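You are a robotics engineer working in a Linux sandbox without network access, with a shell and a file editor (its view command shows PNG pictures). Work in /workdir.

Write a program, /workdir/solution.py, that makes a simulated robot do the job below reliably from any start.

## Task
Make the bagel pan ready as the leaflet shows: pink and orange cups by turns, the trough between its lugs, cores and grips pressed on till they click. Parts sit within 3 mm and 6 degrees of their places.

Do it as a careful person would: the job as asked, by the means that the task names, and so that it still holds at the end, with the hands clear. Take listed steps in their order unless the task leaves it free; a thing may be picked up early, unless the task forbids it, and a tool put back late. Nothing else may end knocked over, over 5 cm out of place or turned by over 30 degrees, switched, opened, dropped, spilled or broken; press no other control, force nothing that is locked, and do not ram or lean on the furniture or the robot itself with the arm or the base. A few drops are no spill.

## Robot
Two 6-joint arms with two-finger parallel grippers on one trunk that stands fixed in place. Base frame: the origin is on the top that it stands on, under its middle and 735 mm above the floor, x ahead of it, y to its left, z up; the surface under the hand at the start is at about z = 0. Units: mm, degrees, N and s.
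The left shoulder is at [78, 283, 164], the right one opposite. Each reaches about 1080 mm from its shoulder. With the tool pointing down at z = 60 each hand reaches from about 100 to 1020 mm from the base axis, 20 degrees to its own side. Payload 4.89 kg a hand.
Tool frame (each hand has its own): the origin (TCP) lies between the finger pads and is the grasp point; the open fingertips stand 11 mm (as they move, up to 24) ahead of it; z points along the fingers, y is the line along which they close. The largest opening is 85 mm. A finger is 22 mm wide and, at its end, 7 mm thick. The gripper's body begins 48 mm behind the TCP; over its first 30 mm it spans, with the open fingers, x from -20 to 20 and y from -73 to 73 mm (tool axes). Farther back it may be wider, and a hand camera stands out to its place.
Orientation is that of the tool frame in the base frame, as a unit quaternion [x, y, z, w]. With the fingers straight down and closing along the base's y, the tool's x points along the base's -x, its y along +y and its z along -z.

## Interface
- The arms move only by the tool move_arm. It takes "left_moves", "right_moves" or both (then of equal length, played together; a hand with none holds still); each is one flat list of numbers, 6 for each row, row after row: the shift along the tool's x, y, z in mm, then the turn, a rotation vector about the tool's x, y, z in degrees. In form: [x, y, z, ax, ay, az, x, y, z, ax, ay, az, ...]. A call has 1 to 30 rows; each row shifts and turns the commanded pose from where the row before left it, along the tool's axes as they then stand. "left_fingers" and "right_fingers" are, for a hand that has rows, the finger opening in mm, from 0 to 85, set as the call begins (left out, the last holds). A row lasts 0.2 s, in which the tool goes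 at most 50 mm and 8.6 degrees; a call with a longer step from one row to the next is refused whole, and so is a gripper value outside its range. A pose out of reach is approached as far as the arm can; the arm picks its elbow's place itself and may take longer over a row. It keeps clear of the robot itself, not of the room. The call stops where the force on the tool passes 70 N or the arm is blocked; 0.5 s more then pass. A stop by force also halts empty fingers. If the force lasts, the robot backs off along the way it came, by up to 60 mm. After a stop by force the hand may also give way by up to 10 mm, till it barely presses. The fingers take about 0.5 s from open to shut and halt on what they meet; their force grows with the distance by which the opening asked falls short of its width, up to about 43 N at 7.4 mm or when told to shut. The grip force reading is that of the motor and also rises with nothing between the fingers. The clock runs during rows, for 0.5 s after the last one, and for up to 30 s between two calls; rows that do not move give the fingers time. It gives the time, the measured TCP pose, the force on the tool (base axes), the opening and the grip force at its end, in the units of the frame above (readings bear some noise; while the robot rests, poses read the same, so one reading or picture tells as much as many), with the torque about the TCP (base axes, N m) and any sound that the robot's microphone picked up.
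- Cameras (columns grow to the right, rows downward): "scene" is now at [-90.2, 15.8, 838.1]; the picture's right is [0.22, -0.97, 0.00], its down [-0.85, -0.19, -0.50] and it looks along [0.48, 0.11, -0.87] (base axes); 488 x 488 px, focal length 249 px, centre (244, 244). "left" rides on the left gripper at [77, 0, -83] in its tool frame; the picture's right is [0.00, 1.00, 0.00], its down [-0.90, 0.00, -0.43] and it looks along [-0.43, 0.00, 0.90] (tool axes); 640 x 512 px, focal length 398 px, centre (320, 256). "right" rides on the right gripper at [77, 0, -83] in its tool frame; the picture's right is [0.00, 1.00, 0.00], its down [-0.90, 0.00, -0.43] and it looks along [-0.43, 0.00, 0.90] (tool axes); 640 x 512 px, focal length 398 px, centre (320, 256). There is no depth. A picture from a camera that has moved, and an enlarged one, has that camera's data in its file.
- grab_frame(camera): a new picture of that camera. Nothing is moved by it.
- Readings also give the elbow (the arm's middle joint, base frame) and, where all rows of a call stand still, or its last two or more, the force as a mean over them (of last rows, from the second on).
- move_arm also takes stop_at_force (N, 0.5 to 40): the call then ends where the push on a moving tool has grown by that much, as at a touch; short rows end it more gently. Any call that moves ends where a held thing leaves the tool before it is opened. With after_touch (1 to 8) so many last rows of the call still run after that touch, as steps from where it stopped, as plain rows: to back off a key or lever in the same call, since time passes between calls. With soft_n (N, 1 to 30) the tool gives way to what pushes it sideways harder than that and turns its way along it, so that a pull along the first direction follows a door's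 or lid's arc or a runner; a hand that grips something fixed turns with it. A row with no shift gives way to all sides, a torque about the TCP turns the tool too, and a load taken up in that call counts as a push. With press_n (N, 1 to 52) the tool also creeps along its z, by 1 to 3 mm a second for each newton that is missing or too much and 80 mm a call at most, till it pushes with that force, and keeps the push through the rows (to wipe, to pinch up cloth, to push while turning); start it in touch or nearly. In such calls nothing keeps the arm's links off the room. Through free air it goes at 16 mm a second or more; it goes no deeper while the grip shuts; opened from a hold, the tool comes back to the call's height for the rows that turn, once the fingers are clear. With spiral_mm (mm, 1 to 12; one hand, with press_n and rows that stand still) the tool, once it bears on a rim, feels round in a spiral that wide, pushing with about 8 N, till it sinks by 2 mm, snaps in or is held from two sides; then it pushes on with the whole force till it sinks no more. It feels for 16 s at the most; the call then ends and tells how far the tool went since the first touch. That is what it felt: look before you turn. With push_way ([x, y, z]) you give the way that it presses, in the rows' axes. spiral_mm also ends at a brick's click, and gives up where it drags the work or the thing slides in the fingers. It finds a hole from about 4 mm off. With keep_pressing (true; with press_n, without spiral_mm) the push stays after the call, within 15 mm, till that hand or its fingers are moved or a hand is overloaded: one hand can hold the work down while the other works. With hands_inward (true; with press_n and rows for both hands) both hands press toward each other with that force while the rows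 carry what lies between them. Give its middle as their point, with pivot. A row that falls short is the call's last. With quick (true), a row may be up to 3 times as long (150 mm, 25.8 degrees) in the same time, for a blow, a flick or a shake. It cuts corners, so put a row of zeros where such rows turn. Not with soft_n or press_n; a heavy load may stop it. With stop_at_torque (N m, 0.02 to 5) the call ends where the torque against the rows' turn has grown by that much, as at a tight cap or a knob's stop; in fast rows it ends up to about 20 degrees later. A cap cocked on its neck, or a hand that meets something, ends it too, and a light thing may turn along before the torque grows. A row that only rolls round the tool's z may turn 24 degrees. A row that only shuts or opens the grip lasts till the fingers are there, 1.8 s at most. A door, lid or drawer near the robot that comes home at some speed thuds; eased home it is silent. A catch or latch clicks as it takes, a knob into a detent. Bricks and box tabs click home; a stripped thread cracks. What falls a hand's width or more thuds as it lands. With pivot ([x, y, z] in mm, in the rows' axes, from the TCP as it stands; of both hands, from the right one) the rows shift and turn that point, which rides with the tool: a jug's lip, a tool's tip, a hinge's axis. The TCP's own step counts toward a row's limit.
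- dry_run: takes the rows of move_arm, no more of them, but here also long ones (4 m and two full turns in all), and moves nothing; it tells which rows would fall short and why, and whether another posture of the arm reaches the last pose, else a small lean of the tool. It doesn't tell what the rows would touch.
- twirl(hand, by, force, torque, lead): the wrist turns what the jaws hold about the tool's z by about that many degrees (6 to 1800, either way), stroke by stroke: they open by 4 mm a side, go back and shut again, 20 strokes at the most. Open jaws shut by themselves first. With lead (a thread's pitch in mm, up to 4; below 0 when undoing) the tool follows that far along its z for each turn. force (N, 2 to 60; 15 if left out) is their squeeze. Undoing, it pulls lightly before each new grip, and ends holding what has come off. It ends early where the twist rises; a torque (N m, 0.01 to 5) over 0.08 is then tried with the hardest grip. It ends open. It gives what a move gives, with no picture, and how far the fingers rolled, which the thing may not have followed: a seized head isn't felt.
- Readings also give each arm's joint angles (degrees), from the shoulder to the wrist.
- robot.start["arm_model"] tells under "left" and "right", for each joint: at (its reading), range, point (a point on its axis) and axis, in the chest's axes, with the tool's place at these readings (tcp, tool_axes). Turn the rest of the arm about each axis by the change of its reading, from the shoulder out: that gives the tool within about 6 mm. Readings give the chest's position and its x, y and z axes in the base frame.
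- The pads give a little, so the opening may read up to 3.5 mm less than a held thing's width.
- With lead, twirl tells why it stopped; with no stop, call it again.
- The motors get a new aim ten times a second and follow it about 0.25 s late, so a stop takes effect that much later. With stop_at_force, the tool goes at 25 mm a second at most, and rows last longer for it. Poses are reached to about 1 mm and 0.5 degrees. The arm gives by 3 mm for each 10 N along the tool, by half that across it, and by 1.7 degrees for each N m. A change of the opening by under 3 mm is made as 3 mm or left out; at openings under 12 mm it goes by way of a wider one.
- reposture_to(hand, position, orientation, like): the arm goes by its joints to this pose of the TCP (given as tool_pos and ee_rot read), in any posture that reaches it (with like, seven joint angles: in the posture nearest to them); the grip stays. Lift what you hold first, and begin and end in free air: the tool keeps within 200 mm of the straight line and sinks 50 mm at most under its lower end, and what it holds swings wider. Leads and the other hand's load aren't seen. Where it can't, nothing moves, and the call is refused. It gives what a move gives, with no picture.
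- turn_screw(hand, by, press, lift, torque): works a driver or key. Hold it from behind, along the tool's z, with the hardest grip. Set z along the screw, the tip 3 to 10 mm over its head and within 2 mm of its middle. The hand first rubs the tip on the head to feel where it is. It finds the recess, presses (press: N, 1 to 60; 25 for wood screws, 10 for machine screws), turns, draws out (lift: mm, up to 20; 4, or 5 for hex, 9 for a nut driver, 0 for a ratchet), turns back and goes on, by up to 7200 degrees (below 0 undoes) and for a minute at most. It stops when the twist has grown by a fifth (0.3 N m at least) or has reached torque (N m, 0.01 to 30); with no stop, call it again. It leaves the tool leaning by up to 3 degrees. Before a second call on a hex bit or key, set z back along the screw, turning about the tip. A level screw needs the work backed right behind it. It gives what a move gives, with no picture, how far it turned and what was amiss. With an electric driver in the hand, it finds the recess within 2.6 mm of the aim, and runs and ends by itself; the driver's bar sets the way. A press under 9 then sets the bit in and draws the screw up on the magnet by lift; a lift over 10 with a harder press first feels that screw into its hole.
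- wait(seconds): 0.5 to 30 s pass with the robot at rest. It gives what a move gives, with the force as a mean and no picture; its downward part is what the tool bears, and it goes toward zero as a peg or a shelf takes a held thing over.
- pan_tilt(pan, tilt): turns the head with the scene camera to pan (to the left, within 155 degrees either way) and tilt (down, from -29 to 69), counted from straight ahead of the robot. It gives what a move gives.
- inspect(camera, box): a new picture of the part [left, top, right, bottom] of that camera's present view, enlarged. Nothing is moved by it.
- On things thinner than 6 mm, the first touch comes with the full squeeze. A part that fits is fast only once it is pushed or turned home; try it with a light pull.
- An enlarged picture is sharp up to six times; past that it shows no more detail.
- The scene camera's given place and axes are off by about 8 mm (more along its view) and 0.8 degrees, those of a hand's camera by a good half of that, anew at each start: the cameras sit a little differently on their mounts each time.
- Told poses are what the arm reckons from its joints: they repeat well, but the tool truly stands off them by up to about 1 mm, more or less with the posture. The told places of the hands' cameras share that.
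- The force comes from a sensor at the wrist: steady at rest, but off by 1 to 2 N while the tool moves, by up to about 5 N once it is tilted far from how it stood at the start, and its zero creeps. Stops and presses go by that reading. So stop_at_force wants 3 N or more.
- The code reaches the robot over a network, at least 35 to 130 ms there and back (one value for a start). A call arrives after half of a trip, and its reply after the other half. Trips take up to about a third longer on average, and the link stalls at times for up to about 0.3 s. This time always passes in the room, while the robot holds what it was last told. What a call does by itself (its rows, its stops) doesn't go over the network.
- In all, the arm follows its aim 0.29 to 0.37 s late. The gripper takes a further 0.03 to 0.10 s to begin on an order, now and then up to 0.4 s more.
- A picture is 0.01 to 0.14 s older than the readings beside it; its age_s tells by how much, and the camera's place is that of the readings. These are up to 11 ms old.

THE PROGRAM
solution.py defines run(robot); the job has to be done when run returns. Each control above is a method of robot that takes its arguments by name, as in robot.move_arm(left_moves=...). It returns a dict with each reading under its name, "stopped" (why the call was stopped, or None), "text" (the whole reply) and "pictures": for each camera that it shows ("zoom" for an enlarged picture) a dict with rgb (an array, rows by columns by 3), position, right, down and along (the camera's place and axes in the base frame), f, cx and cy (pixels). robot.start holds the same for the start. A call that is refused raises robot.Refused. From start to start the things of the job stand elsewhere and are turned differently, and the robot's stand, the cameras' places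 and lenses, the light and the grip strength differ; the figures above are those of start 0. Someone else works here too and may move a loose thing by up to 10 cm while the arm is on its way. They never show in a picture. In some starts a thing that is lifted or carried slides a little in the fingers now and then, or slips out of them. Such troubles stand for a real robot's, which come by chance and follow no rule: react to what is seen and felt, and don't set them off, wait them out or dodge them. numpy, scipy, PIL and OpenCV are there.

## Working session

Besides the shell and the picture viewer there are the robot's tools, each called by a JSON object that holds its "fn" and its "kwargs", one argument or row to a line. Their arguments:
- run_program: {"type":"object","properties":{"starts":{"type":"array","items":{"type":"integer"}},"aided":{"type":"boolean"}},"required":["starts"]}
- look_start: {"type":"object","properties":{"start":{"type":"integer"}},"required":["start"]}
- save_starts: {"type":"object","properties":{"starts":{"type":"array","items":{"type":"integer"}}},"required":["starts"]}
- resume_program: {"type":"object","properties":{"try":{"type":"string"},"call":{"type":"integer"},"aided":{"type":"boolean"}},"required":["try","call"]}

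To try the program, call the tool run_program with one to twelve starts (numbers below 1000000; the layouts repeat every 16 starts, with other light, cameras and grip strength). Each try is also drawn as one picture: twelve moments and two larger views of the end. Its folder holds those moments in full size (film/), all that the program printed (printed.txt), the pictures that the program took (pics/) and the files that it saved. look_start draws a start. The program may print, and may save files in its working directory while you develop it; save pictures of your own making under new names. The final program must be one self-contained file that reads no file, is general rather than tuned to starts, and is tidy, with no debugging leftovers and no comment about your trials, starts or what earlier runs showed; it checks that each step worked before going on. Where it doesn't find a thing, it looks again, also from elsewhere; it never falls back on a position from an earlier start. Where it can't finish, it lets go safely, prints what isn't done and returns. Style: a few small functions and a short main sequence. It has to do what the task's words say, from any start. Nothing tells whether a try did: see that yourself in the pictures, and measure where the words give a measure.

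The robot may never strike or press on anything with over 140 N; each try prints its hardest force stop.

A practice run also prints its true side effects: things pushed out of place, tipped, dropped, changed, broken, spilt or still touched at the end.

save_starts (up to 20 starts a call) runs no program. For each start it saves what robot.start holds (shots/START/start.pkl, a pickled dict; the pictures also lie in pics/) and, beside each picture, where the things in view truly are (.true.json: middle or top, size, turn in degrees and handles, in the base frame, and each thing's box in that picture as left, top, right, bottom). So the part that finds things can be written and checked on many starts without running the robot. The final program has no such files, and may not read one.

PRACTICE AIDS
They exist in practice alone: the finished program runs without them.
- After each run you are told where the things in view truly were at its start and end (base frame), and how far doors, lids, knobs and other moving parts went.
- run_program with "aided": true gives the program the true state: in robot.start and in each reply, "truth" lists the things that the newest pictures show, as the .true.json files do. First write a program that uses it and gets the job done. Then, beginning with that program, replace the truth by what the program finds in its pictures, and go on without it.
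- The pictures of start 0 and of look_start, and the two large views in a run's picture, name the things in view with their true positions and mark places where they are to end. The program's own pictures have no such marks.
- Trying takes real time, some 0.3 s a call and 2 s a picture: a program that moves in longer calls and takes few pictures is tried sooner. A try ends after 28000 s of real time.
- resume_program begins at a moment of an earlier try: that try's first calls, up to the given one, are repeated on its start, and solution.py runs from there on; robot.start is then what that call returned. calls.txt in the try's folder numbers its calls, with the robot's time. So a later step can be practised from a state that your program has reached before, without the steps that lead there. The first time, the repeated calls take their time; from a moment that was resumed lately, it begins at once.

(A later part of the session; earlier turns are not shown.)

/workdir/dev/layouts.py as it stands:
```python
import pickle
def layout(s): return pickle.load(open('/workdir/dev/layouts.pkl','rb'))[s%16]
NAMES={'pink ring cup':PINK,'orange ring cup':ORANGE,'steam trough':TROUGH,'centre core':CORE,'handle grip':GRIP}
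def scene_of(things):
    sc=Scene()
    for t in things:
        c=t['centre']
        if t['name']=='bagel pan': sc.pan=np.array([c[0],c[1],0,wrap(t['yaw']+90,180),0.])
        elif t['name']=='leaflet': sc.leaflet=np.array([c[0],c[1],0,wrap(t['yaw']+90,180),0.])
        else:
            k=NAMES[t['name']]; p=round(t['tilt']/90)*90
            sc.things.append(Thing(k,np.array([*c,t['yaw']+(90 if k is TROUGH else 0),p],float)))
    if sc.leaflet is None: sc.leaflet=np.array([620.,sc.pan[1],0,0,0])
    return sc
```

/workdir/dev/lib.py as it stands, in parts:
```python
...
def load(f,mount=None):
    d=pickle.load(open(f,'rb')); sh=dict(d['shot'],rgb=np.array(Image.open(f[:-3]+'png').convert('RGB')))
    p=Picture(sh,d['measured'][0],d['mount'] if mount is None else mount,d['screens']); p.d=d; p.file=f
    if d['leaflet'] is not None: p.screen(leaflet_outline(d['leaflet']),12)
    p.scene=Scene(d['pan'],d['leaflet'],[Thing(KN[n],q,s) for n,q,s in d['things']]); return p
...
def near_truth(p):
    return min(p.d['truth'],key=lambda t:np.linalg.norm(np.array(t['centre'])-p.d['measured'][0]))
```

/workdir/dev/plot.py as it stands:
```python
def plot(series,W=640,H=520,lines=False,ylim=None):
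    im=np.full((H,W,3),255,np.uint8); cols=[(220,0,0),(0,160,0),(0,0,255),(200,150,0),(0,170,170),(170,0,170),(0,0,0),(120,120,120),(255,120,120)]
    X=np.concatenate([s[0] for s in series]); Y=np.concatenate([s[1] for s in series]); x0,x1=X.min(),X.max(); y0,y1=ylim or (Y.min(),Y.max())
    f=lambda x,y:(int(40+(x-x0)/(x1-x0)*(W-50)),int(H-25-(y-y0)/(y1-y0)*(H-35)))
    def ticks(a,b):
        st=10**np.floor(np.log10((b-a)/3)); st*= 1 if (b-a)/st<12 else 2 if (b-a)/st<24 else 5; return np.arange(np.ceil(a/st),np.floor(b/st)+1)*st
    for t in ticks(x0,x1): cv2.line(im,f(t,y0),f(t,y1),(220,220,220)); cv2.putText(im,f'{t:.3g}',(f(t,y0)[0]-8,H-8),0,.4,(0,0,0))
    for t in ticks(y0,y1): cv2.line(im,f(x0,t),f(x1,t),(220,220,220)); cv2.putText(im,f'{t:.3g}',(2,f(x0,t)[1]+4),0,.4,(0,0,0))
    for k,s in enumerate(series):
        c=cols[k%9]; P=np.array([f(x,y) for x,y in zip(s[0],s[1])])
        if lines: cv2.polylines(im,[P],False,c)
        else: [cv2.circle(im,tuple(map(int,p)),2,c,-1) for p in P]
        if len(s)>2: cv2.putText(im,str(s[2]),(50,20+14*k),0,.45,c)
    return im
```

```bash
cd /workdir && sed -n 14,36p runs/008_start0/log.txt | cut -c1-170; echo; sed -n 20,70p runs/010_start0/log.txt | cut -c1-150; python - <<'EOF'
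exec(open('/workdir/dev/lib.py').read())
ims=[]
for f in sorted(glob.glob('runs/015_start1/p*.pkl')):
    n=int(f[-7:-4])
    if 70<n<180:
        p=load(f); t=near_truth(p); print(n,p.d['poses'][p.d['hand']],t['name'],t['centre'],t['tilt'],t['yaw'],t['foot_top_z'],t['size'])
EOF
```

```text
right go [ 406.  -175.   123.6] err [-0.1 -0.1 -0.4] [ 0.1  -0.24  0.02] F [-0.3, -0.4, -0.4] w 28.1 42.8 [16.7, -2.8, 0.0, 127.6, 124.9, 89.7, -83.3] t 25.7 []
right go [327.9 120.4  68.6] err [ 0.   0.  -0.5] [-0.    0.16  0.13] F [-0.1, 0.0, -0.5] w 28.1 42.7 [50.8, 24.8, 0.0, 102.9, 127.5, 90.1, -39.7] t 28.0 []
   still [328.2, 120.3, 68.3] [0.71, -0.704, 0.001, 0.001] F [0.2, 0.4, -0.4] T [-0.04, 0.0, 0.02] w 28.1 42.3 t 28.9 []
right go [327.9 120.4  68.6] err [ 0.2 -0.2  0.6] [-0.    0.16  0.13] F [0.2, 0.1, -0.1] w 28.1 43.1 [50.8, 24.7, 0.0, 102.8, 127.4, 90.1, -39.7] t 29.8 []
   trough touch [327.8, 120.8, 38.2] [0.71, -0.704, 0.001, 0.001] F [0.3, -0.2, 1.1] T [0.05, 0.03, 0.03] w 28.1 42.7 t 33.1 ["stopped in row 12 (right hand): the force o
   open [327.7, 120.8, 38.1] [0.71, -0.704, 0.001, 0.001] F [0.0, -0.3, 0.3] T [0.06, 0.01, 0.02] w 38.0 0.0 t 34.5 []
right go [327.9 120.4 140. ] err [-0.2 -0.5  0.5] [-0.08 -0.41 -0.35] F [0.9, 0.1, 0.7] w 38.0 0.0 [50.6, 19.2, 0.0, 98.7, 118.1, 89.7, -40.4] t 35.8 []
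right go [424.  325.  130.4] err [ 0.3 -0.5 -0.3] [0.23 0.11 0.11] F [0.0, -0.1, 0.7] w 74.1 0.0 [54.6, 51.2, 0.0, 47.3, 98.3, 90.1, 54.7] t 39.1 []
right go [424.  325.   30.4] err [ 0.3  0.3 -0.1] [0.   0.34 0.  ] F [0.7, 0.3, 1.1] w 74.1 0.0 [54.6, 55.5, 0.0, 54.2, 109.6, 89.7, 54.6] t 41.6 []
   close 63 [424.2, 325.2, 30.1] [0.0, 1.0, 0.002, 0.002] F [0.3, 0.3, 0.3] T [-0.02, 0.05, 0.02] w 62.9 0.1 t 42.9 []
   close 60 [424.2, 325.2, 30.4] [0.0, 1.0, 0.001, 0.002] F [0.6, 0.1, 1.3] T [-0.01, 0.09, 0.01] w 60.1 1.1 t 44.1 []
   close 57 [424.0, 325.1, 31.3] [0.0, 1.0, 0.002, 0.002] F [0.1, -0.4, 1.9] T [0.01, 0.03, 0.01] w 57.2 2.7 t 45.4 []
   close 54 [424.0, 325.1, 31.6] [0.0, 1.0, 0.002, 0.002] F [0.0, -0.5, 3.5] T [0.0, 0.04, 0.01] w 55.1 3.7 t 46.7 []
right go [424.  325.  120.4] err [ 0.6  0.9 -1.8] [-0.11  0.34  0.  ] F [0.2, -0.2, 0.3] w 55.1 3.5 [54.6, 51.6, 0.0, 48.2, 99.8, 89.7, 54.6] t 47.8 []
right go [387.9 121.1  75.4] err [-0.4 -0.6  1.3] [ 0.17 -0.19  0.14] F [0.5, -0.2, 0.3] w 55.1 3.3 [46.6, 27.4, 0.0, 97.2, 124.5, 90.2, 91.1] t 49.8 []
   still [387.3, 120.8, 76.6] [0.378, 0.926, -0.003, 0.002] F [0.4, 0.1, 0.7] T [0.0, 0.06, 0.01] w 55.1 3.6 t 50.7 []
right go [387.9 121.1  75.4] err [0.5 0.3 0.2] [0.04 0.11 0.03] F [0.2, -0.2, 0.5] w 55.1 3.2 [46.5, 27.5, 0.0, 97.2, 124.8, 89.9, 90.9] t 51.6 []
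   cup touch [388.4, 121.3, 34.7] [0.378, 0.926, 0.0, -0.001] F [0.0, -0.2, 0.8] T [0.04, -0.01, 0.03] w 54.9 3.0 t 55.5 ["stopped in row 16 (right hand): the force on th
   open [388.4, 121.3, 34.8] [0.378, 0.926, 0.0, -0.001] F [0.1, 0.0, 0.8] T [0.02, 0.02, 0.02] w 70.5 0.1 t 56.8 []
right go [387.9 121.1 140. ] err [-0.6 -0.1  0.9] [-0.06  0.15  0.03] F [-0.6, -0.3, 0.3] w 70.5 0.0 [46.6, 22.9, 0.0, 93.2, 116.2, 89.9, 91.0] t 58.2 []
right go [ 286.  -179.   137.1] err [-0.4 -0.1 -0.8] [-0.46 -0.11  0.11] F [0.1, -0.1, 0.0] w 31.7 0.0 [22.6, -20.0, 0.0, 138.3, 118.5, 89.7, 22.8] t 60.7 []
right go [ 286.  -179.    37.1] err [ 0.1  0.1 -0. ] [ 0.   -0.11 -0.34] F [0.1, -0.4, 0.8] w 31.7 0.1 [23.0, -5.5, 0.0, 147.3, 141.9, 90.1, 22.6] t 63.2 []
   close 0 [286.2, -178.9, 36.8] [-0.003, 1.0, 0.0, 0.002] F [-0.2, -0.4, 0.6] T [0.06, -0.02, 0.02] w 15.6 43.0 t 64.5 []

right go [329.9 117.4  52.9] err [ 0.1  0.5 -0.4] [ 0.16 -0.32 -0.03] F [0.4, 0.4, 0.1] w 28.1 43.3 [50.5, 25.9, 0.0, 104.2, 130.4, 90.0, -40.2] t 54.
PROBE trough (2, -3, 8) [ 2.5 -2.5  6.8] [0.3, 0.3, 1.5] 28.1
  SPIRAL [ 5.2  0.8 -0.5] [0.2, 0.2, 1.4] 28.1 70.7 ['the right tool went since the first touch: [2.6, 3.1, -7.4]', 'stopped in row 3 (right hand): it
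right go [327.9 120.4  68.6] err [-0.8 -0.7 -0.2] [ 0.   -0.16 -0.03] F [-0.1, 0.0, -0.3] w 28.1 42.6 [50.8, 24.6, 0.0, 103.1, 127.8, 90.0, -39.8] t 7
   still [327.2, 119.8, 68.2] [0.711, -0.703, -0.001, -0.001] F [0.1, 0.1, -0.1] T [0.01, 0.01, 0.0] w 28.1 43.1 t 73.6 []
right go [327.9 120.4  68.6] err [0.2 0.6 0.3] [ 0.   -0.16 -0.03] F [0.2, -0.1, -0.1] w 28.1 42.6 [50.8, 24.7, 0.0, 102.9, 127.7, 90.0, -39.8] t 74.6
   trough touch [328.1, 121.2, 45.8] [0.711, -0.703, -0.001, -0.001] F [0.4, 0.3, 1.6] T [0.04, 0.05, 0.01] w 28.1 43.0 t 77.1 ["stopped in row 10 (ri
   open [328.1, 121.3, 45.7] [0.711, -0.703, 0.002, 0.001] F [0.7, -0.1, 0.9] T [0.01, 0.04, 0.02] w 38.0 0.0 t 78.4 []
right go [327.9 120.4 140. ] err [ 0.3 -1.4  0. ] [ 0.   -0.16 -0.03] F [-0.2, 0.1, 0.5] w 38.0 0.1 [50.6, 19.2, 0.0, 98.6, 118.0, 89.9, -39.9] t 79.7
right go [424.  325.  130.4] err [0.7 0.6 0.3] [ 0.34 -0.23  0.23] F [0.3, 0.0, 0.0] w 74.1 0.1 [54.7, 51.3, 0.0, 47.0, 98.2, 90.3, 55.0] t 82.9 []
right go [424.  325.   30.4] err [-0.5  0.5  0.1] [ 0.    0.34 -0.34] F [0.2, -0.4, 0.5] w 74.1 0.0 [54.6, 55.5, 0.0, 54.2, 109.4, 89.7, 54.3] t 85.4 
   close 54 [423.4, 325.6, 31.9] [-0.003, 1.0, 0.001, -0.003] F [0.1, -0.3, 3.5] T [0.04, 0.02, 0.02] w 55.1 3.9 t 86.7 []
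   close 50 [423.4, 325.9, 32.3] [-0.003, 1.0, 0.001, -0.003] F [0.2, -0.7, 4.2] T [0.03, 0.07, 0.0] w 51.2 7.5 t 88.0 []
   close 46 [423.4, 326.0, 32.8] [-0.003, 1.0, 0.001, -0.003] F [-0.8, -1.6, 7.0] T [-0.04, 0.02, 0.0] w 48.9 10.9 t 89.8 []
right go [424.  325.  120.4] err [ 0.1 -0.5 -2.3] [-0.11 -0.11  0.23] F [0.1, -0.2, 0.2] w 48.4 9.9 [54.6, 51.3, 0.0, 48.9, 100.3, 90.0, 54.8] t 90.9 
right go [387.9 121.1  75.4] err [ 0.5 -0.7  0.2] [-0.11 -0.11  0.23] F [0.0, -0.7, 0.2] w 48.4 10.4 [46.5, 27.4, 0.0, 97.5, 125.0, 90.0, 46.7] t 92.6
   still [388.2, 120.9, 75.5] [0.002, 1.0, 0.001, 0.001] F [-0.1, -0.6, 0.2] T [0.09, -0.01, 0.01] w 48.4 10.1 t 93.5 []
right go [387.9 121.1  75.4] err [ 0.3 -0.3 -0.1] [ 0.11  0.34 -0.34] F [-0.2, -0.6, 0.6] w 48.4 9.7 [46.4, 27.6, 0.0, 97.0, 124.3, 89.7, 46.1] t 94.5
right go [387.9 123.1  61.7] err [-0.2  0.8 -0.3] [ 0.   -0.11  0.11] F [0.5, 0.0, 0.7] w 48.4 9.9 [46.8, 28.8, 0.0, 97.6, 126.5, 90.0, 46.8] t 95.7 [
PROBE cup (0, 2, 4) [-0.3  2.7 22. ] [0.3, -0.1, 1.3] 48.4
  SPIRAL [ 5.   2.8 -1.2] [-0.1, -0.2, 1.6] 61.9 112.2 ['the right tool went since the first touch: [5.0, 0.1, -23.2]', 'stopped in row 3 (right hand)
right go [387.9 118.6  61.7] err [ 0.6 -0.1  0. ] [-0.11  0.11  0.23] F [0.6, -0.1, 0.4] w 61.9 42.7 [46.3, 28.3, 0.0, 98.3, 126.7, 89.9, 46.5] t 114.
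PROBE cup (0, -2.5, 4) [ 0.5 -2.6 18.3] [-0.3, 0.2, 1.3] 61.9
  SPIRAL [ 4.4  1.7 -1.4] [-0.1, -0.1, 1.7] 61.9 127.5 ['the right tool went since the first touch: [3.8, 4.3, -19.7]', 'stopped in row 3 (right hand)
right go [390.4 121.1  61.7] err [ 0.1  0.2 -0.1] [-0.23 -0.23  0.11] F [0.7, -0.1, 0.9] w 61.9 42.6 [46.4, 28.7, 0.0, 97.9, 126.9, 90.0, 46.5] t 129.
PROBE cup (2.5, 0, 6) [ 2.8  0.2 16.9] [1.1, 0.0, 1.0] 61.9
  SPIRAL [ 4.3  1.4 -1.6] [-0.1, 0.0, 1.7] 61.9 136.3 ['the right tool went since the first touch: [1.1, 1.0, -17.9]', 'stopped in row 3 (right hand):
right go [385.4 121.1  61.7] err [-0.2  0.  -0.3] [0. 0. 0.] F [0.4, 0.0, 0.8] w 61.9 42.6 [46.8, 28.5, 0.0, 98.2, 126.7, 90.0, 46.8] t 138.6 []
PROBE cup (-2.5, 0, 3) [-2.8 -0.1 18.3] [0.8, 0.2, 1.6] 61.9
  SPIRAL [ 4.1  2.2 -1.5] [0.2, -0.1, 3.4] 61.9 158.7 ['the right tool went since the first touch: [6.8, 2.3, -19.5]']
right go [389.9 123.1  61.7] err [-0.5 -0.4 -0.1] [ 0.   -0.11  0.  ] F [0.8, 0.1, 0.4] w 61.9 43.3 [46.6, 28.8, 0.0, 97.6, 126.5, 90.0, 46.6] t 160.8
PROBE cup (2, 2, 4) [ 2.3  1.8 16.7] [1.0, 0.1, 1.2] 61.9
  SPIRAL [ 4.4  1.6 -1.7] [-0.3, 0.3, 1.5] 61.9 168.3 ['the right tool went since the first touch: [1.8, -0.4, -18.0]', 'stopped in row 3 (right hand)
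right go [385.9 119.1  61.7] err [ 0.5 -0.1  0.6] [-0.23  0.   -0.11] F [-0.2, -0.3, 1.0] w 61.9 42.9 [46.5, 28.2, 0.0, 98.5, 126.9, 89.9, 46.4] t 170
PROBE cup (-2, -2, 8) [-1.7 -2.1 18.1] [0.1, -0.2, 1.5] 61.9
  SPIRAL [ 0.  -4.9  6.6] [-1.2, 0.4, 8.4] 61.9 190.3 ['the right tool went since the first touch: [1.5, -2.8, -11.3]']
right go [387.9 121.1  61.7] err [-0.2 -0.5 -0.5] [ 0.23  0.11 -0.34] F [0.4, -0.5, 0.5] w 61.9 42.9 [46.6, 28.6, 0.0, 97.9, 126.3, 90.1, 46.2] t 192.
PROBE cup (0, 0, 4) [ 0.1 -0.8 15.7] [0.2, -0.7, 0.6] 61.9
  SPIRAL [ 0.  -0.3  6.9] [0.0, -0.8, 1.3] 61.9 198.3 ['the right tool went since the first touch: [-0.5, -0.2, -8.2]', 'stopped in row 3 (right hand)
right go [387.9 121.1  75.4] err [-0.2  0.2  0. ] [0.11 0.11 0.23] F [-0.1, -0.5, 1.1] w 61.9 42.7 [46.6, 27.6, 0.0, 97.1, 124.5, 90.0, 46.7] t 200.4 
   still [387.6, 121.4, 75.4] [0.001, 1.0, -0.001, 0.0] F [0.0, -0.6, 0.6] T [0.09, -0.01, 0.0] w 61.9 42.8 t 201.3 []
right go [387.9 121.1  75.4] err [-0.3  0.3 -0.1] [0.11 0.   0.11] F [0.1, -0.7, 0.8] w 61.9 42.8 [46.6, 27.6, 0.0, 97.1, 124.6, 90.1, 46.7] t 202.2 [
   cup touch [388.0, 121.2, 50.0] [0.001, 1.0, -0.001, 0.0] F [0.4, 0.2, 0.4] T [-0.01, 0.04, 0.02] w 61.9 42.3 t 205.2 ["stopped in row 11 (right han
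   open [388.0, 121.2, 50.1] [0.001, 1.0, -0.001, 0.0] F [0.4, 0.3, 0.9] T [-0.04, 0.04, 0.02] w 70.5 0.6 t 206.5 []
right go [387.9 121.1 140. ] err [ 0.2 -0.9  0. ] [-0.46  0.11  0.11] F [0.1, -0.3, 0.6] w 70.5 0.1 [46.3, 22.9, 0.0, 93.5, 116.6, 89.6, 46.4] t 207.6
right go [ 575.  -196.   134.2] err [1.8 0.5 1.6] [-0.12 -0.11 -0.4 ] F [0.4, -0.1, 0.6] w 30.4 0.1 [9.7, 14.7, 0.0, 105.5, 120.4, 89.9, 18.3] t 210.4
right go [ 575.  -196.    34.2] err [-0.4  0.3  0.1] [ 0.11 -0.12 -0.05] F [0.4, -0.7, 1.2] w 30.4 0.1 [9.8, 23.4, 0.0, 111.8, 135.2, 90.1, 18.9] t 21
   close 0 [574.6, -195.8, 34.4] [0.079, 0.997, -0.001, 0.001] F [-0.1, -1.1, 1.8] T [0.12, -0.02, 0.03] w 17.9 42.5 t 214.2 []
right go [ 575.  -196.   124.2] err [ 0.1 -0.3  0. ] [ 0.11 -0.12  0.06] F [0.5, -0.2, 0.3] w 17.9 42.3 [9.7, 15.4, 0.0, 106.6, 122.1, 90.1, 18.8] t 2
right go [ 400 -196  130] err [-0.3 -0.3  0. ] [-0.23  0.11 -0.11] F [0.2, -0.8, 0.6] w 17.9 42.5 [14.0, -6.0, 0.0, 129.1, 123.1, 89.7, 13.9] t 216.8 
right go [329.5 -26.   99.2] err [0.5 0.5 0.7] [-0.    0.23  0.16] F [0.2, -0.2, 0.7] w 17.9 42.7 [39.2, 7.0, 0.0, 121.4, 128.3, 89.8, 38.7] t 218.7 [
74 [443.72 180.09  83.93  -0.07  -0.07] pink ring cup [443.0, 179.0, 12.0] 0 -79.0 [0.0, 24.0] [63.0, 61.0, 24.0]
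82 [443.57 179.03 109.94   0.23   0.08] pink ring cup [443.0, 179.0, 12.0] 0 -76.0 [0.0, 24.0] [63.0, 61.0, 24.0]
85 [443.   179.04  84.05   0.07   0.03] pink ring cup [443.0, 179.0, 12.0] 0 -76.0 [0.0, 24.0] [63.0, 61.0, 24.0]
92 [386.3  -26.04  84.17  -5.54   0.  ] pink ring cup [386.0, -26.0, 65.0] 0 -82.0 [53.0, 78.0] [63.0, 61.0, 24.0]
98 [386.36 -25.83  84.24  -5.39  -4.24] pink ring cup [387.0, -26.0, 16.0] 0 -83.0 [4.0, 28.0] [63.0, 61.0, 24.0]
101 [409.43 286.71  83.96  -0.1   -0.  ] pink ring cup [410.0, 286.0, 12.0] 0 9.0 [0.0, 24.0] [63.0, 61.0, 24.0]
109 [410.01 286.6  110.06  -0.34  -0.31] pink ring cup [410.0, 287.0, 12.0] 0 8.0 [0.0, 24.0] [63.0, 61.0, 24.0]
112 [409.8  286.71  84.2    0.07   0.  ] pink ring cup [410.0, 287.0, 12.0] 0 8.0 [0.0, 24.0] [63.0, 61.0, 24.0]
119 [ 273.62 -123.11   84.05    1.     -0.03] pink ring cup [273.0, -123.0, 65.0] 0 8.0 [53.0, 78.0] [63.0, 61.0, 24.0]
125 [ 274.21 -123.2    83.42    1.25   -2.98] pink ring cup [274.0, -123.0, 16.0] 0 8.0 [4.0, 28.0] [63.0, 61.0, 24.0]
128 [221.7  183.73  84.19  -0.07   9.96] pink ring cup [221.0, 185.0, 12.0] 0 -72.0 [0.0, 24.0] [63.0, 61.0, 24.0]
136 [222.18 185.04 110.09   0.34   9.76] pink ring cup [220.0, 185.0, 12.0] 0 -76.0 [0.0, 24.0] [63.0, 61.0, 24.0]
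139 [221.66 184.79  84.01  -0.07   9.96] pink ring cup [220.0, 185.0, 12.0] 0 -76.0 [0.0, 24.0] [63.0, 61.0, 24.0]
147 [222.31 184.86 110.06   0.24   9.98] pink ring cup [220.0, 185.0, 12.0] 0 -77.0 [0.0, 24.0] [63.0, 61.0, 24.0]
150 [221.61 184.7   83.95   0.07  10.  ] pink ring cup [220.0, 185.0, 12.0] 0 -77.0 [0.0, 24.0] [63.0, 61.0, 24.0]
158 [221.38 184.89 110.06  -0.33   9.87] pink ring cup [219.0, 185.0, 12.0] 0 -78.0 [0.0, 24.0] [63.0, 61.0, 24.0]
161 [220.37 185.12  84.13   0.07  10.  ] pink ring cup [219.0, 185.0, 12.0] 0 -78.0 [0.0, 24.0] [63.0, 61.0, 24.0]
168 [261.11  51.82  83.74 -14.66  10.09] pink ring cup [258.0, 52.0, 65.0] 0 -92.0 [53.0, 77.0] [63.0, 61.0, 24.0]
171 [265.72  51.98  94.42   0.37  29.12] pink ring cup [257.0, 52.0, 78.0] 19 -77.0 [55.0, 101.0] [63.0, 61.0, 24.0]
177 [266.08  52.15  94.11   0.22  29.29] pink ring cup [257.0, 52.0, 81.0] 19 -78.0 [57.0, 105.0] [63.0, 61.0, 24.0]
```

```bash
cd /workdir && ls && wc -l src/* dev/proxy.py && cat src/a_model.py
```

```text
__pycache__
build.sh
dev
mont.py
pics
runs
shots
show_truth.py
solution.py
src
start0
  279 src/a_model.py
  246 src/b_plan.py
  350 src/c_vision.py
  115 src/d_arms.py
  251 src/e_job.py
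   37 dev/proxy.py
 1278 total
"""Makes the bagel pan ready: trough, pink and orange cups by turns, cores, grips.

Lengths are in mm and angles in degrees. A pose is (x, y, z, yaw, pitch), of a tool or of the middle of a thing.
"""
from dataclasses import dataclass, field, replace

import cv2
import numpy as np
from scipy.ndimage import gaussian_filter1d, map_coordinates
from scipy.optimize import least_squares
from scipy.spatial.transform import Rotation


class Trouble(Exception):
    """A step did not work; the text says why."""


# ---------------------------------------------------------------- the things of the job

UP = np.array([0.0, 0.0, 1.0])
PAN_FLOOR, RIM_TOP, PIN_TOP, TAB_TOP = 4.0, 12.0, 24.0, 40.0
PINS = [(x, y) for x in (60, -60) for y in (88, 0, -88)]
TABS = [(0, 146.5), (0, -146.5)]
LEAFLET = (96.5, 210.0, 265.0)  # half depth, half width and height of the tent
CARRY = 54.0  # all that lies on the table or sits on the pan is lower than this


def ring(half_x, half_y, radius, z, steps=7):
    """Points round a level rectangle with rounded corners."""
    turn = (np.linspace(0, 1, steps) + np.arange(4)[:, None]) * np.pi / 2
    x = np.array([[1], [-1], [-1], [1]]) * (half_x - radius) + radius * np.cos(turn)
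    y = np.array([[1], [1], [-1], [-1]]) * (half_y - radius) + radius * np.sin(turn)
    return np.column_stack([x.ravel(), y.ravel(), np.full(x.size, z)])


def lathe(*profile, steps=9):
    return np.vstack([ring(r, r, r, z, steps) for r, z in profile])


WOOD, CREAM, GREY, ROSE, RUST, TEAL, SCREENED = range(7)
# The logarithms of red and of blue over green, less those of the wood, and the mix of colours that shows an edge best.
HUES = np.array([[0, 0], [-0.13, 0.15], [-0.185, 0.28], [0.33, 0.48], [0.62, -0.3], [-0.85, 0.2]], np.float32)
CONTRASTS = {CREAM: (-0.6, 0.6, 0.6), GREY: (-1, 0, 1), ROSE: (0.6, -1, 0.4), RUST: (0.6, -1, 0.4),
             TEAL: (-0.6, 1, -0.4)}


@dataclass(eq=False)
class Kind:
    name: str
    hue: int
    half: tuple  # half sizes; z is up when it is fitted
    outline: np.ndarray  # points whose hull is its silhouette
    pitches: tuple  # the ways in which it can rest
    hold: float  # height above its base at which the pads take it
    seats: list  # x, y, height of its base and yaw, in the pan's frame
    entry: float  # how far above its seat it may first meet the pan
    squeeze: float = 0.0  # opening asked for to hold it
    clicks: bool = False

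    @property
    def round(self):
        return self.half[0] == self.half[1]


PAN_OUTLINE = ring(103.8, 144.8, 18, 10.2)
CUP = ((31.5, 31.5, 12), lathe((23.6, -12), (31.2, 9), (31.8, 10.2), (31.2, 11.5), (30, 12), steps=13), (0, 180), 21)
TROUGH = Kind("trough", GREY, (14, 60, 12), ring(13.8, 59.8, 5, 12), (0,), 19, [(0, 0, PAN_FLOOR, 0)], 7)
PINK = Kind("pink cup", ROSE, *CUP, [(*p, PAN_FLOOR, 0) for p in PINS[1::2]], 20, 54)
ORANGE = Kind("orange cup", RUST, *CUP, [(*p, PAN_FLOOR, 0) for p in PINS[::2]], 20, 54)
CORE = Kind("core", CREAM, (9.5, 9.5, 17), lathe((9.5, -17), (9.5, 0), (9, 11.3), (7.5, 15.1), (4.1, 17.1), steps=7),
            (0, 90), 25, [(*p, 8.3, 0) for p in PINS], 16, clicks=True)
GRIP = Kind("grip", TEAL, (9, 31, 13),
            np.vstack([ring(4.8 + r, 26.8 + r, r, s * (8.8 + h), 4)
                       for r, h in ((4, 0), (3.5, 2), (2, 3.5), (0, 4)) for s in (1, -1)]),
            (0, 90, 180), 19, [(*p, 22, 90) for p in TABS], 18, clicks=True)
KINDS = (TROUGH, PINK, ORANGE, CORE, GRIP)  # in the leaflet's order


def wrap(angle, period=360):
    return (angle + period / 2) % period - period / 2


def axes(poses):
    """The axes of a thing at these poses, as columns."""
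    yaw, pitch = np.radians(poses[..., 3]), np.radians(poses[..., 4])
    x = np.stack([np.cos(yaw) * np.cos(pitch), np.sin(yaw) * np.cos(pitch), -np.sin(pitch)], -1)
    y = np.stack([-np.sin(yaw), np.cos(yaw), 0 * yaw], -1)
    return np.stack([x, y, np.cross(x, y)], -1)


def tool_axes(poses):
    """The axes of a tool at these poses: pitch 0 points down, and more pitch lifts the camera's side."""
    return axes(poses) * [-1, 1, -1]


def placed(points, pose):
    return np.asarray(points) @ axes(pose).T + pose[:3]


def raised(poses, height):
    return poses + np.array([0, 0, height, 0, 0])


def block(pose, half_x, half_y, radius, bottom, top, taper=0.0):
    """An upright obstacle; with taper it narrows along its x as it rises."""
    return [pose[0], pose[1], pose[3], half_x, half_y, radius, bottom, top, taper]


@dataclass(eq=False)
class Thing:
    kind: Kind
    pose: np.ndarray  # pitch 0 is upright, 90 on its side, 180 upside down
    seat: tuple = None

    @property
    def half(self):
        """Half sizes as it lies."""
        return self.kind.half[::-1] if self.pose[4] == 90 else self.kind.half

    def block(self):
        x, y, z = self.half
        return block(self.pose, x, y, x if x == y else 3, 0, self.pose[2] + z)


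@dataclass
class Scene:
    """What is known to be on the table."""
    pan: np.ndarray = None
    leaflet: np.ndarray = None
    things: list = field(default_factory=list)
    failed: list = field(default_factory=list)  # tool poses from which a pick came to nothing

    def seat_pose(self, kind, seat):
        x, y, base, yaw = seat
        return np.array([*placed([x, y, base + kind.half[2]], self.pan), self.pan[3] + yaw, 0])

    def move_pan(self, pose):
        """Takes the pan, which looks the same from both sides, and what sits on it to be at this pose."""
        if self.pan is not None:
            pose[3] = self.pan[3] + wrap(pose[3] - self.pan[3], 180)
        self.pan = pose
        for thing in self.things:
            if thing.seat:
                thing.pose = self.seat_pose(thing.kind, thing.seat)

    def loose(self, kind):
        return [t for t in self.things if t.kind is kind and not t.seat]

    def open_seats(self, kind):
        return [s for s in kind.seats if not any(t.kind is kind and t.seat == s for t in self.things)]

    def over_pan(self, point, margin=0.0):
        return self.pan is not None and (abs((point[:3] - self.pan[:3]) @ axes(self.pan))[:2]
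                                         < np.array([104, 145]) + margin).all()

    def tall_blocks(self):
        """The head's mast, the leaflet and the walls behind and beside it."""
        blocks = [block(np.zeros(5), 54, 54, 54, 0, 44), block(np.zeros(5), 88, 27, 5, 85, 110)]
        if self.leaflet is not None:
            depth, width, height = LEAFLET
            x, y = self.leaflet[:2]
            blocks += [block(self.leaflet, depth + 4, width + 4, 0, 0, height + 4, depth / height),
                       block([x + 600, y, 0, 0], 500, 2000, 0, 0, 2000),
                       block([x, y + 1100, 0, 0], 2000, 500, 0, 0, 2000)]
        return blocks

    def low_blocks(self, without=()):
        """The pan and the parts."""
        def on_pan(x, y):
            return [*placed([x, y, 0], self.pan), self.pan[3]]
        return ([block(self.pan, 104, 145, 18, 0, PAN_FLOOR)]
                + [block(on_pan(100 * side, 0), 5, 140, 5, 0, RIM_TOP) for side in (1, -1)]
                + [block(on_pan(0, 141 * side), 99, 5, 5, 0, RIM_TOP) for side in (1, -1)]
                + [block(on_pan(*p), 3, 3, 3, 0, PIN_TOP) for p in PINS]
                + [block(on_pan(*p), 24, 2, 0, 0, TAB_TOP) for p in TABS]
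                + [t.block() for t in self.things if t not in without])


# ---------------------------------------------------------------- the robot's shape

SIDE = {"left": 1, "right": -1}
OTHER = {"left": "right", "right": "left"}
PARKED = {hand: np.array([370.0, 370 * side, 300, 0, 0]) for hand, side in SIDE.items()}
POLE = np.array([[*p, 18] for p in np.linspace([8, 0, 50], [-90, 0, 830], 32)])
# Balls (x, y, z, radius) in the tool's frame; those of a finger count from its tip and its pad's face.
FINGER = np.array([[-7.5, 3.3, -4, 4.5], [7.5, 3.3, -4, 4.5], [0, 3.3, -4, 4.5], [-4, 6.5, -13, 8.5],
                   [4, 6.5, -13, 8.5], [-4, 6.5, -26, 8.5], [4, 6.5, -26, 8.5], [-5, 19, -49, 14],
                   [5, 19, -49, 14], [-8, 6, -50, 14], [8, 6, -50, 14]])
HAND = np.array([[0, 50, -58, 25], [0, -50, -58, 25], [0, 22, -78, 30], [0, -22, -78, 30], [82, 0, -93, 24],
                 [55, 0, -102, 20], [-43, 0, -90, 22], [-43, 0, -106, 22], [0, 0, -118, 45], [0, 0, -155, 45],
                 [0, 0, -195, 48], [0, 0, -250, 64]])


def fingertip(opening):
    """How far the fingertips stand ahead of the TCP."""
    return 24.3 - 0.957 * (57.15 - np.sqrt(57.15 ** 2 - max(opening / 2 - 5.1, 0) ** 2))


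def hand_balls(opening):
    finger = FINGER + [0, opening / 2, fingertip(opening), 0]
    return np.vstack([finger, finger * [1, -1, 1, 1], HAND])


def in_base(balls, poses):
    centres = balls[:, :3] @ tool_axes(poses).transpose(0, 2, 1) + poses[:, None, :3]
    return np.concatenate([centres, np.broadcast_to(balls[:, 3:], (len(poses), len(balls), 1))], -1)


def chain(start, end, count, radius):
    centres = np.linspace(start, end, count, axis=1)
    return np.concatenate([centres, np.full((*centres.shape[:2], 1), radius)], -1)


def arm_balls(hand, poses):
    """Balls of the wrist, the forearm and the root of an arm at these tool poses, and how far its joints are
    from their limits."""
    side, tool = SIDE[hand], tool_axes(poses)
    base = np.broadcast_to([60.0, 420 * side, 164], (len(poses), 3))
    wrist = poses[:, :3] - 242 * tool[..., 2]
    x, y, _ = (wrist - base).T
    heading = np.arctan2(y, x) + side * np.arcsin(np.minimum(134 / np.hypot(x, y), 1))
    ahead = np.column_stack([np.cos(heading), np.sin(heading), 0 * heading])
    inward = side * np.cross(ahead, UP)
    link = side * np.cross(inward, tool[..., 2])
    link /= np.linalg.norm(link, axis=1, keepdims=True)
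    forearm = wrist - 100 * link - 127 * inward
    out, high = ((forearm - base) * ahead).sum(1), forearm[:, 2] - 164
    span = np.hypot(out, high)
    lift = np.arctan2(high, out) + np.arccos(np.clip((425 ** 2 + span ** 2 - 392 ** 2) / (850 * span), -1, 1))
    elbow = base + 425 * (np.cos(lift)[:, None] * ahead + np.sin(lift)[:, None] * UP)
    roll = np.degrees(np.arccos(np.clip(-(link * tool[..., 0]).sum(1), -1, 1)))
    slack = np.min([span - 175, 790 - span, out, 164 - roll, 160 - abs(np.degrees(heading))], 0)
    root = [chain(base - 130 * UP, base - 130 * UP, 1, 82), chain(base - 60 * UP, base, 2, 63),
            chain(base + 75 * inward, base + 145 * inward, 2, 63),
            chain(base + 138 * inward, elbow + 138 * inward, 8, 55)[:, 1:]]
    return (chain(wrist, wrist - 110 * link, 3, 50)[:, 1:],
            np.concatenate([chain(elbow, forearm, 7, 55), chain(forearm, forearm + 127 * inward, 3, 50)[:, 1:2]], 1),
            np.concatenate(root, 1), slack)


def all_balls(hand, pose, opening=85):
    *arm, _ = arm_balls(hand, pose[None])
    return np.concatenate([in_base(hand_balls(opening), pose[None]), *arm], 1)[0]


def ball_gaps(balls, others):
    apart = balls[..., :, None, :3] - others[..., None, :, :3]
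    return (np.linalg.norm(apart, axis=-1) - balls[..., :, None, 3] - others[..., None, :, 3]).min((-1, -2))


def block_gaps(balls, blocks):
    x, y, yaw, half_x, half_y, radius, bottom, top, taper = np.array(blocks, float).T
    dx, dy, z = balls[..., :1] - x, balls[..., 1:2] - y, balls[..., 2:3]
    cos, sin = np.cos(np.radians(yaw)), np.sin(np.radians(yaw))
    u = (abs(dx * cos + dy * sin) - half_x + radius + taper * np.minimum(z, top)) / np.hypot(1, taper)
    v = abs(dy * cos - dx * sin) - half_y + radius

    def outside(a, b):
        return np.hypot(np.maximum(a, 0), np.maximum(b, 0)) + np.minimum(np.maximum(a, b), 0)
    return (outside(outside(u, v) - radius, np.maximum(bottom - z, z - top)) - balls[..., 3:]).min((-1, -2))


def clearance(scene, hand, poses, balls, floor=CARRY - 4):
    """Room left at each tool pose, with these balls on the tool; below 0 the pose will not do."""
    wrist, forearm, root, slack = arm_balls(hand, poses)
    end = np.concatenate([in_base(balls, poses), wrist], 1)
    moving = np.concatenate([end, forearm], 1)
    other = all_balls(OTHER[hand], PARKED[OTHER[hand]])
    return np.min([slack, (moving[..., 2] - moving[..., 3]).min(1) - floor, ball_gaps(end, root) - 10,
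                   block_gaps(moving, scene.tall_blocks()), ball_gaps(moving, POLE) - 18,
                   ball_gaps(moving, other) - 25], 0)


def unwound(hand, poses):
    """The same poses, with each yaw in the range through which the wrist can roll."""
    x, y, _ = (poses[..., :3] - 242 * tool_axes(poses)[..., 2] - [60, 420 * SIDE[hand], 0]).T
    heading = np.degrees(np.arctan2(y, x) + SIDE[hand] * np.arcsin(np.minimum(134 / np.hypot(x, y), 1)))
    return np.concatenate([poses[..., :3], (heading + wrap(poses[..., 3] - heading))[..., None], poses[..., 4:]], -1)
```

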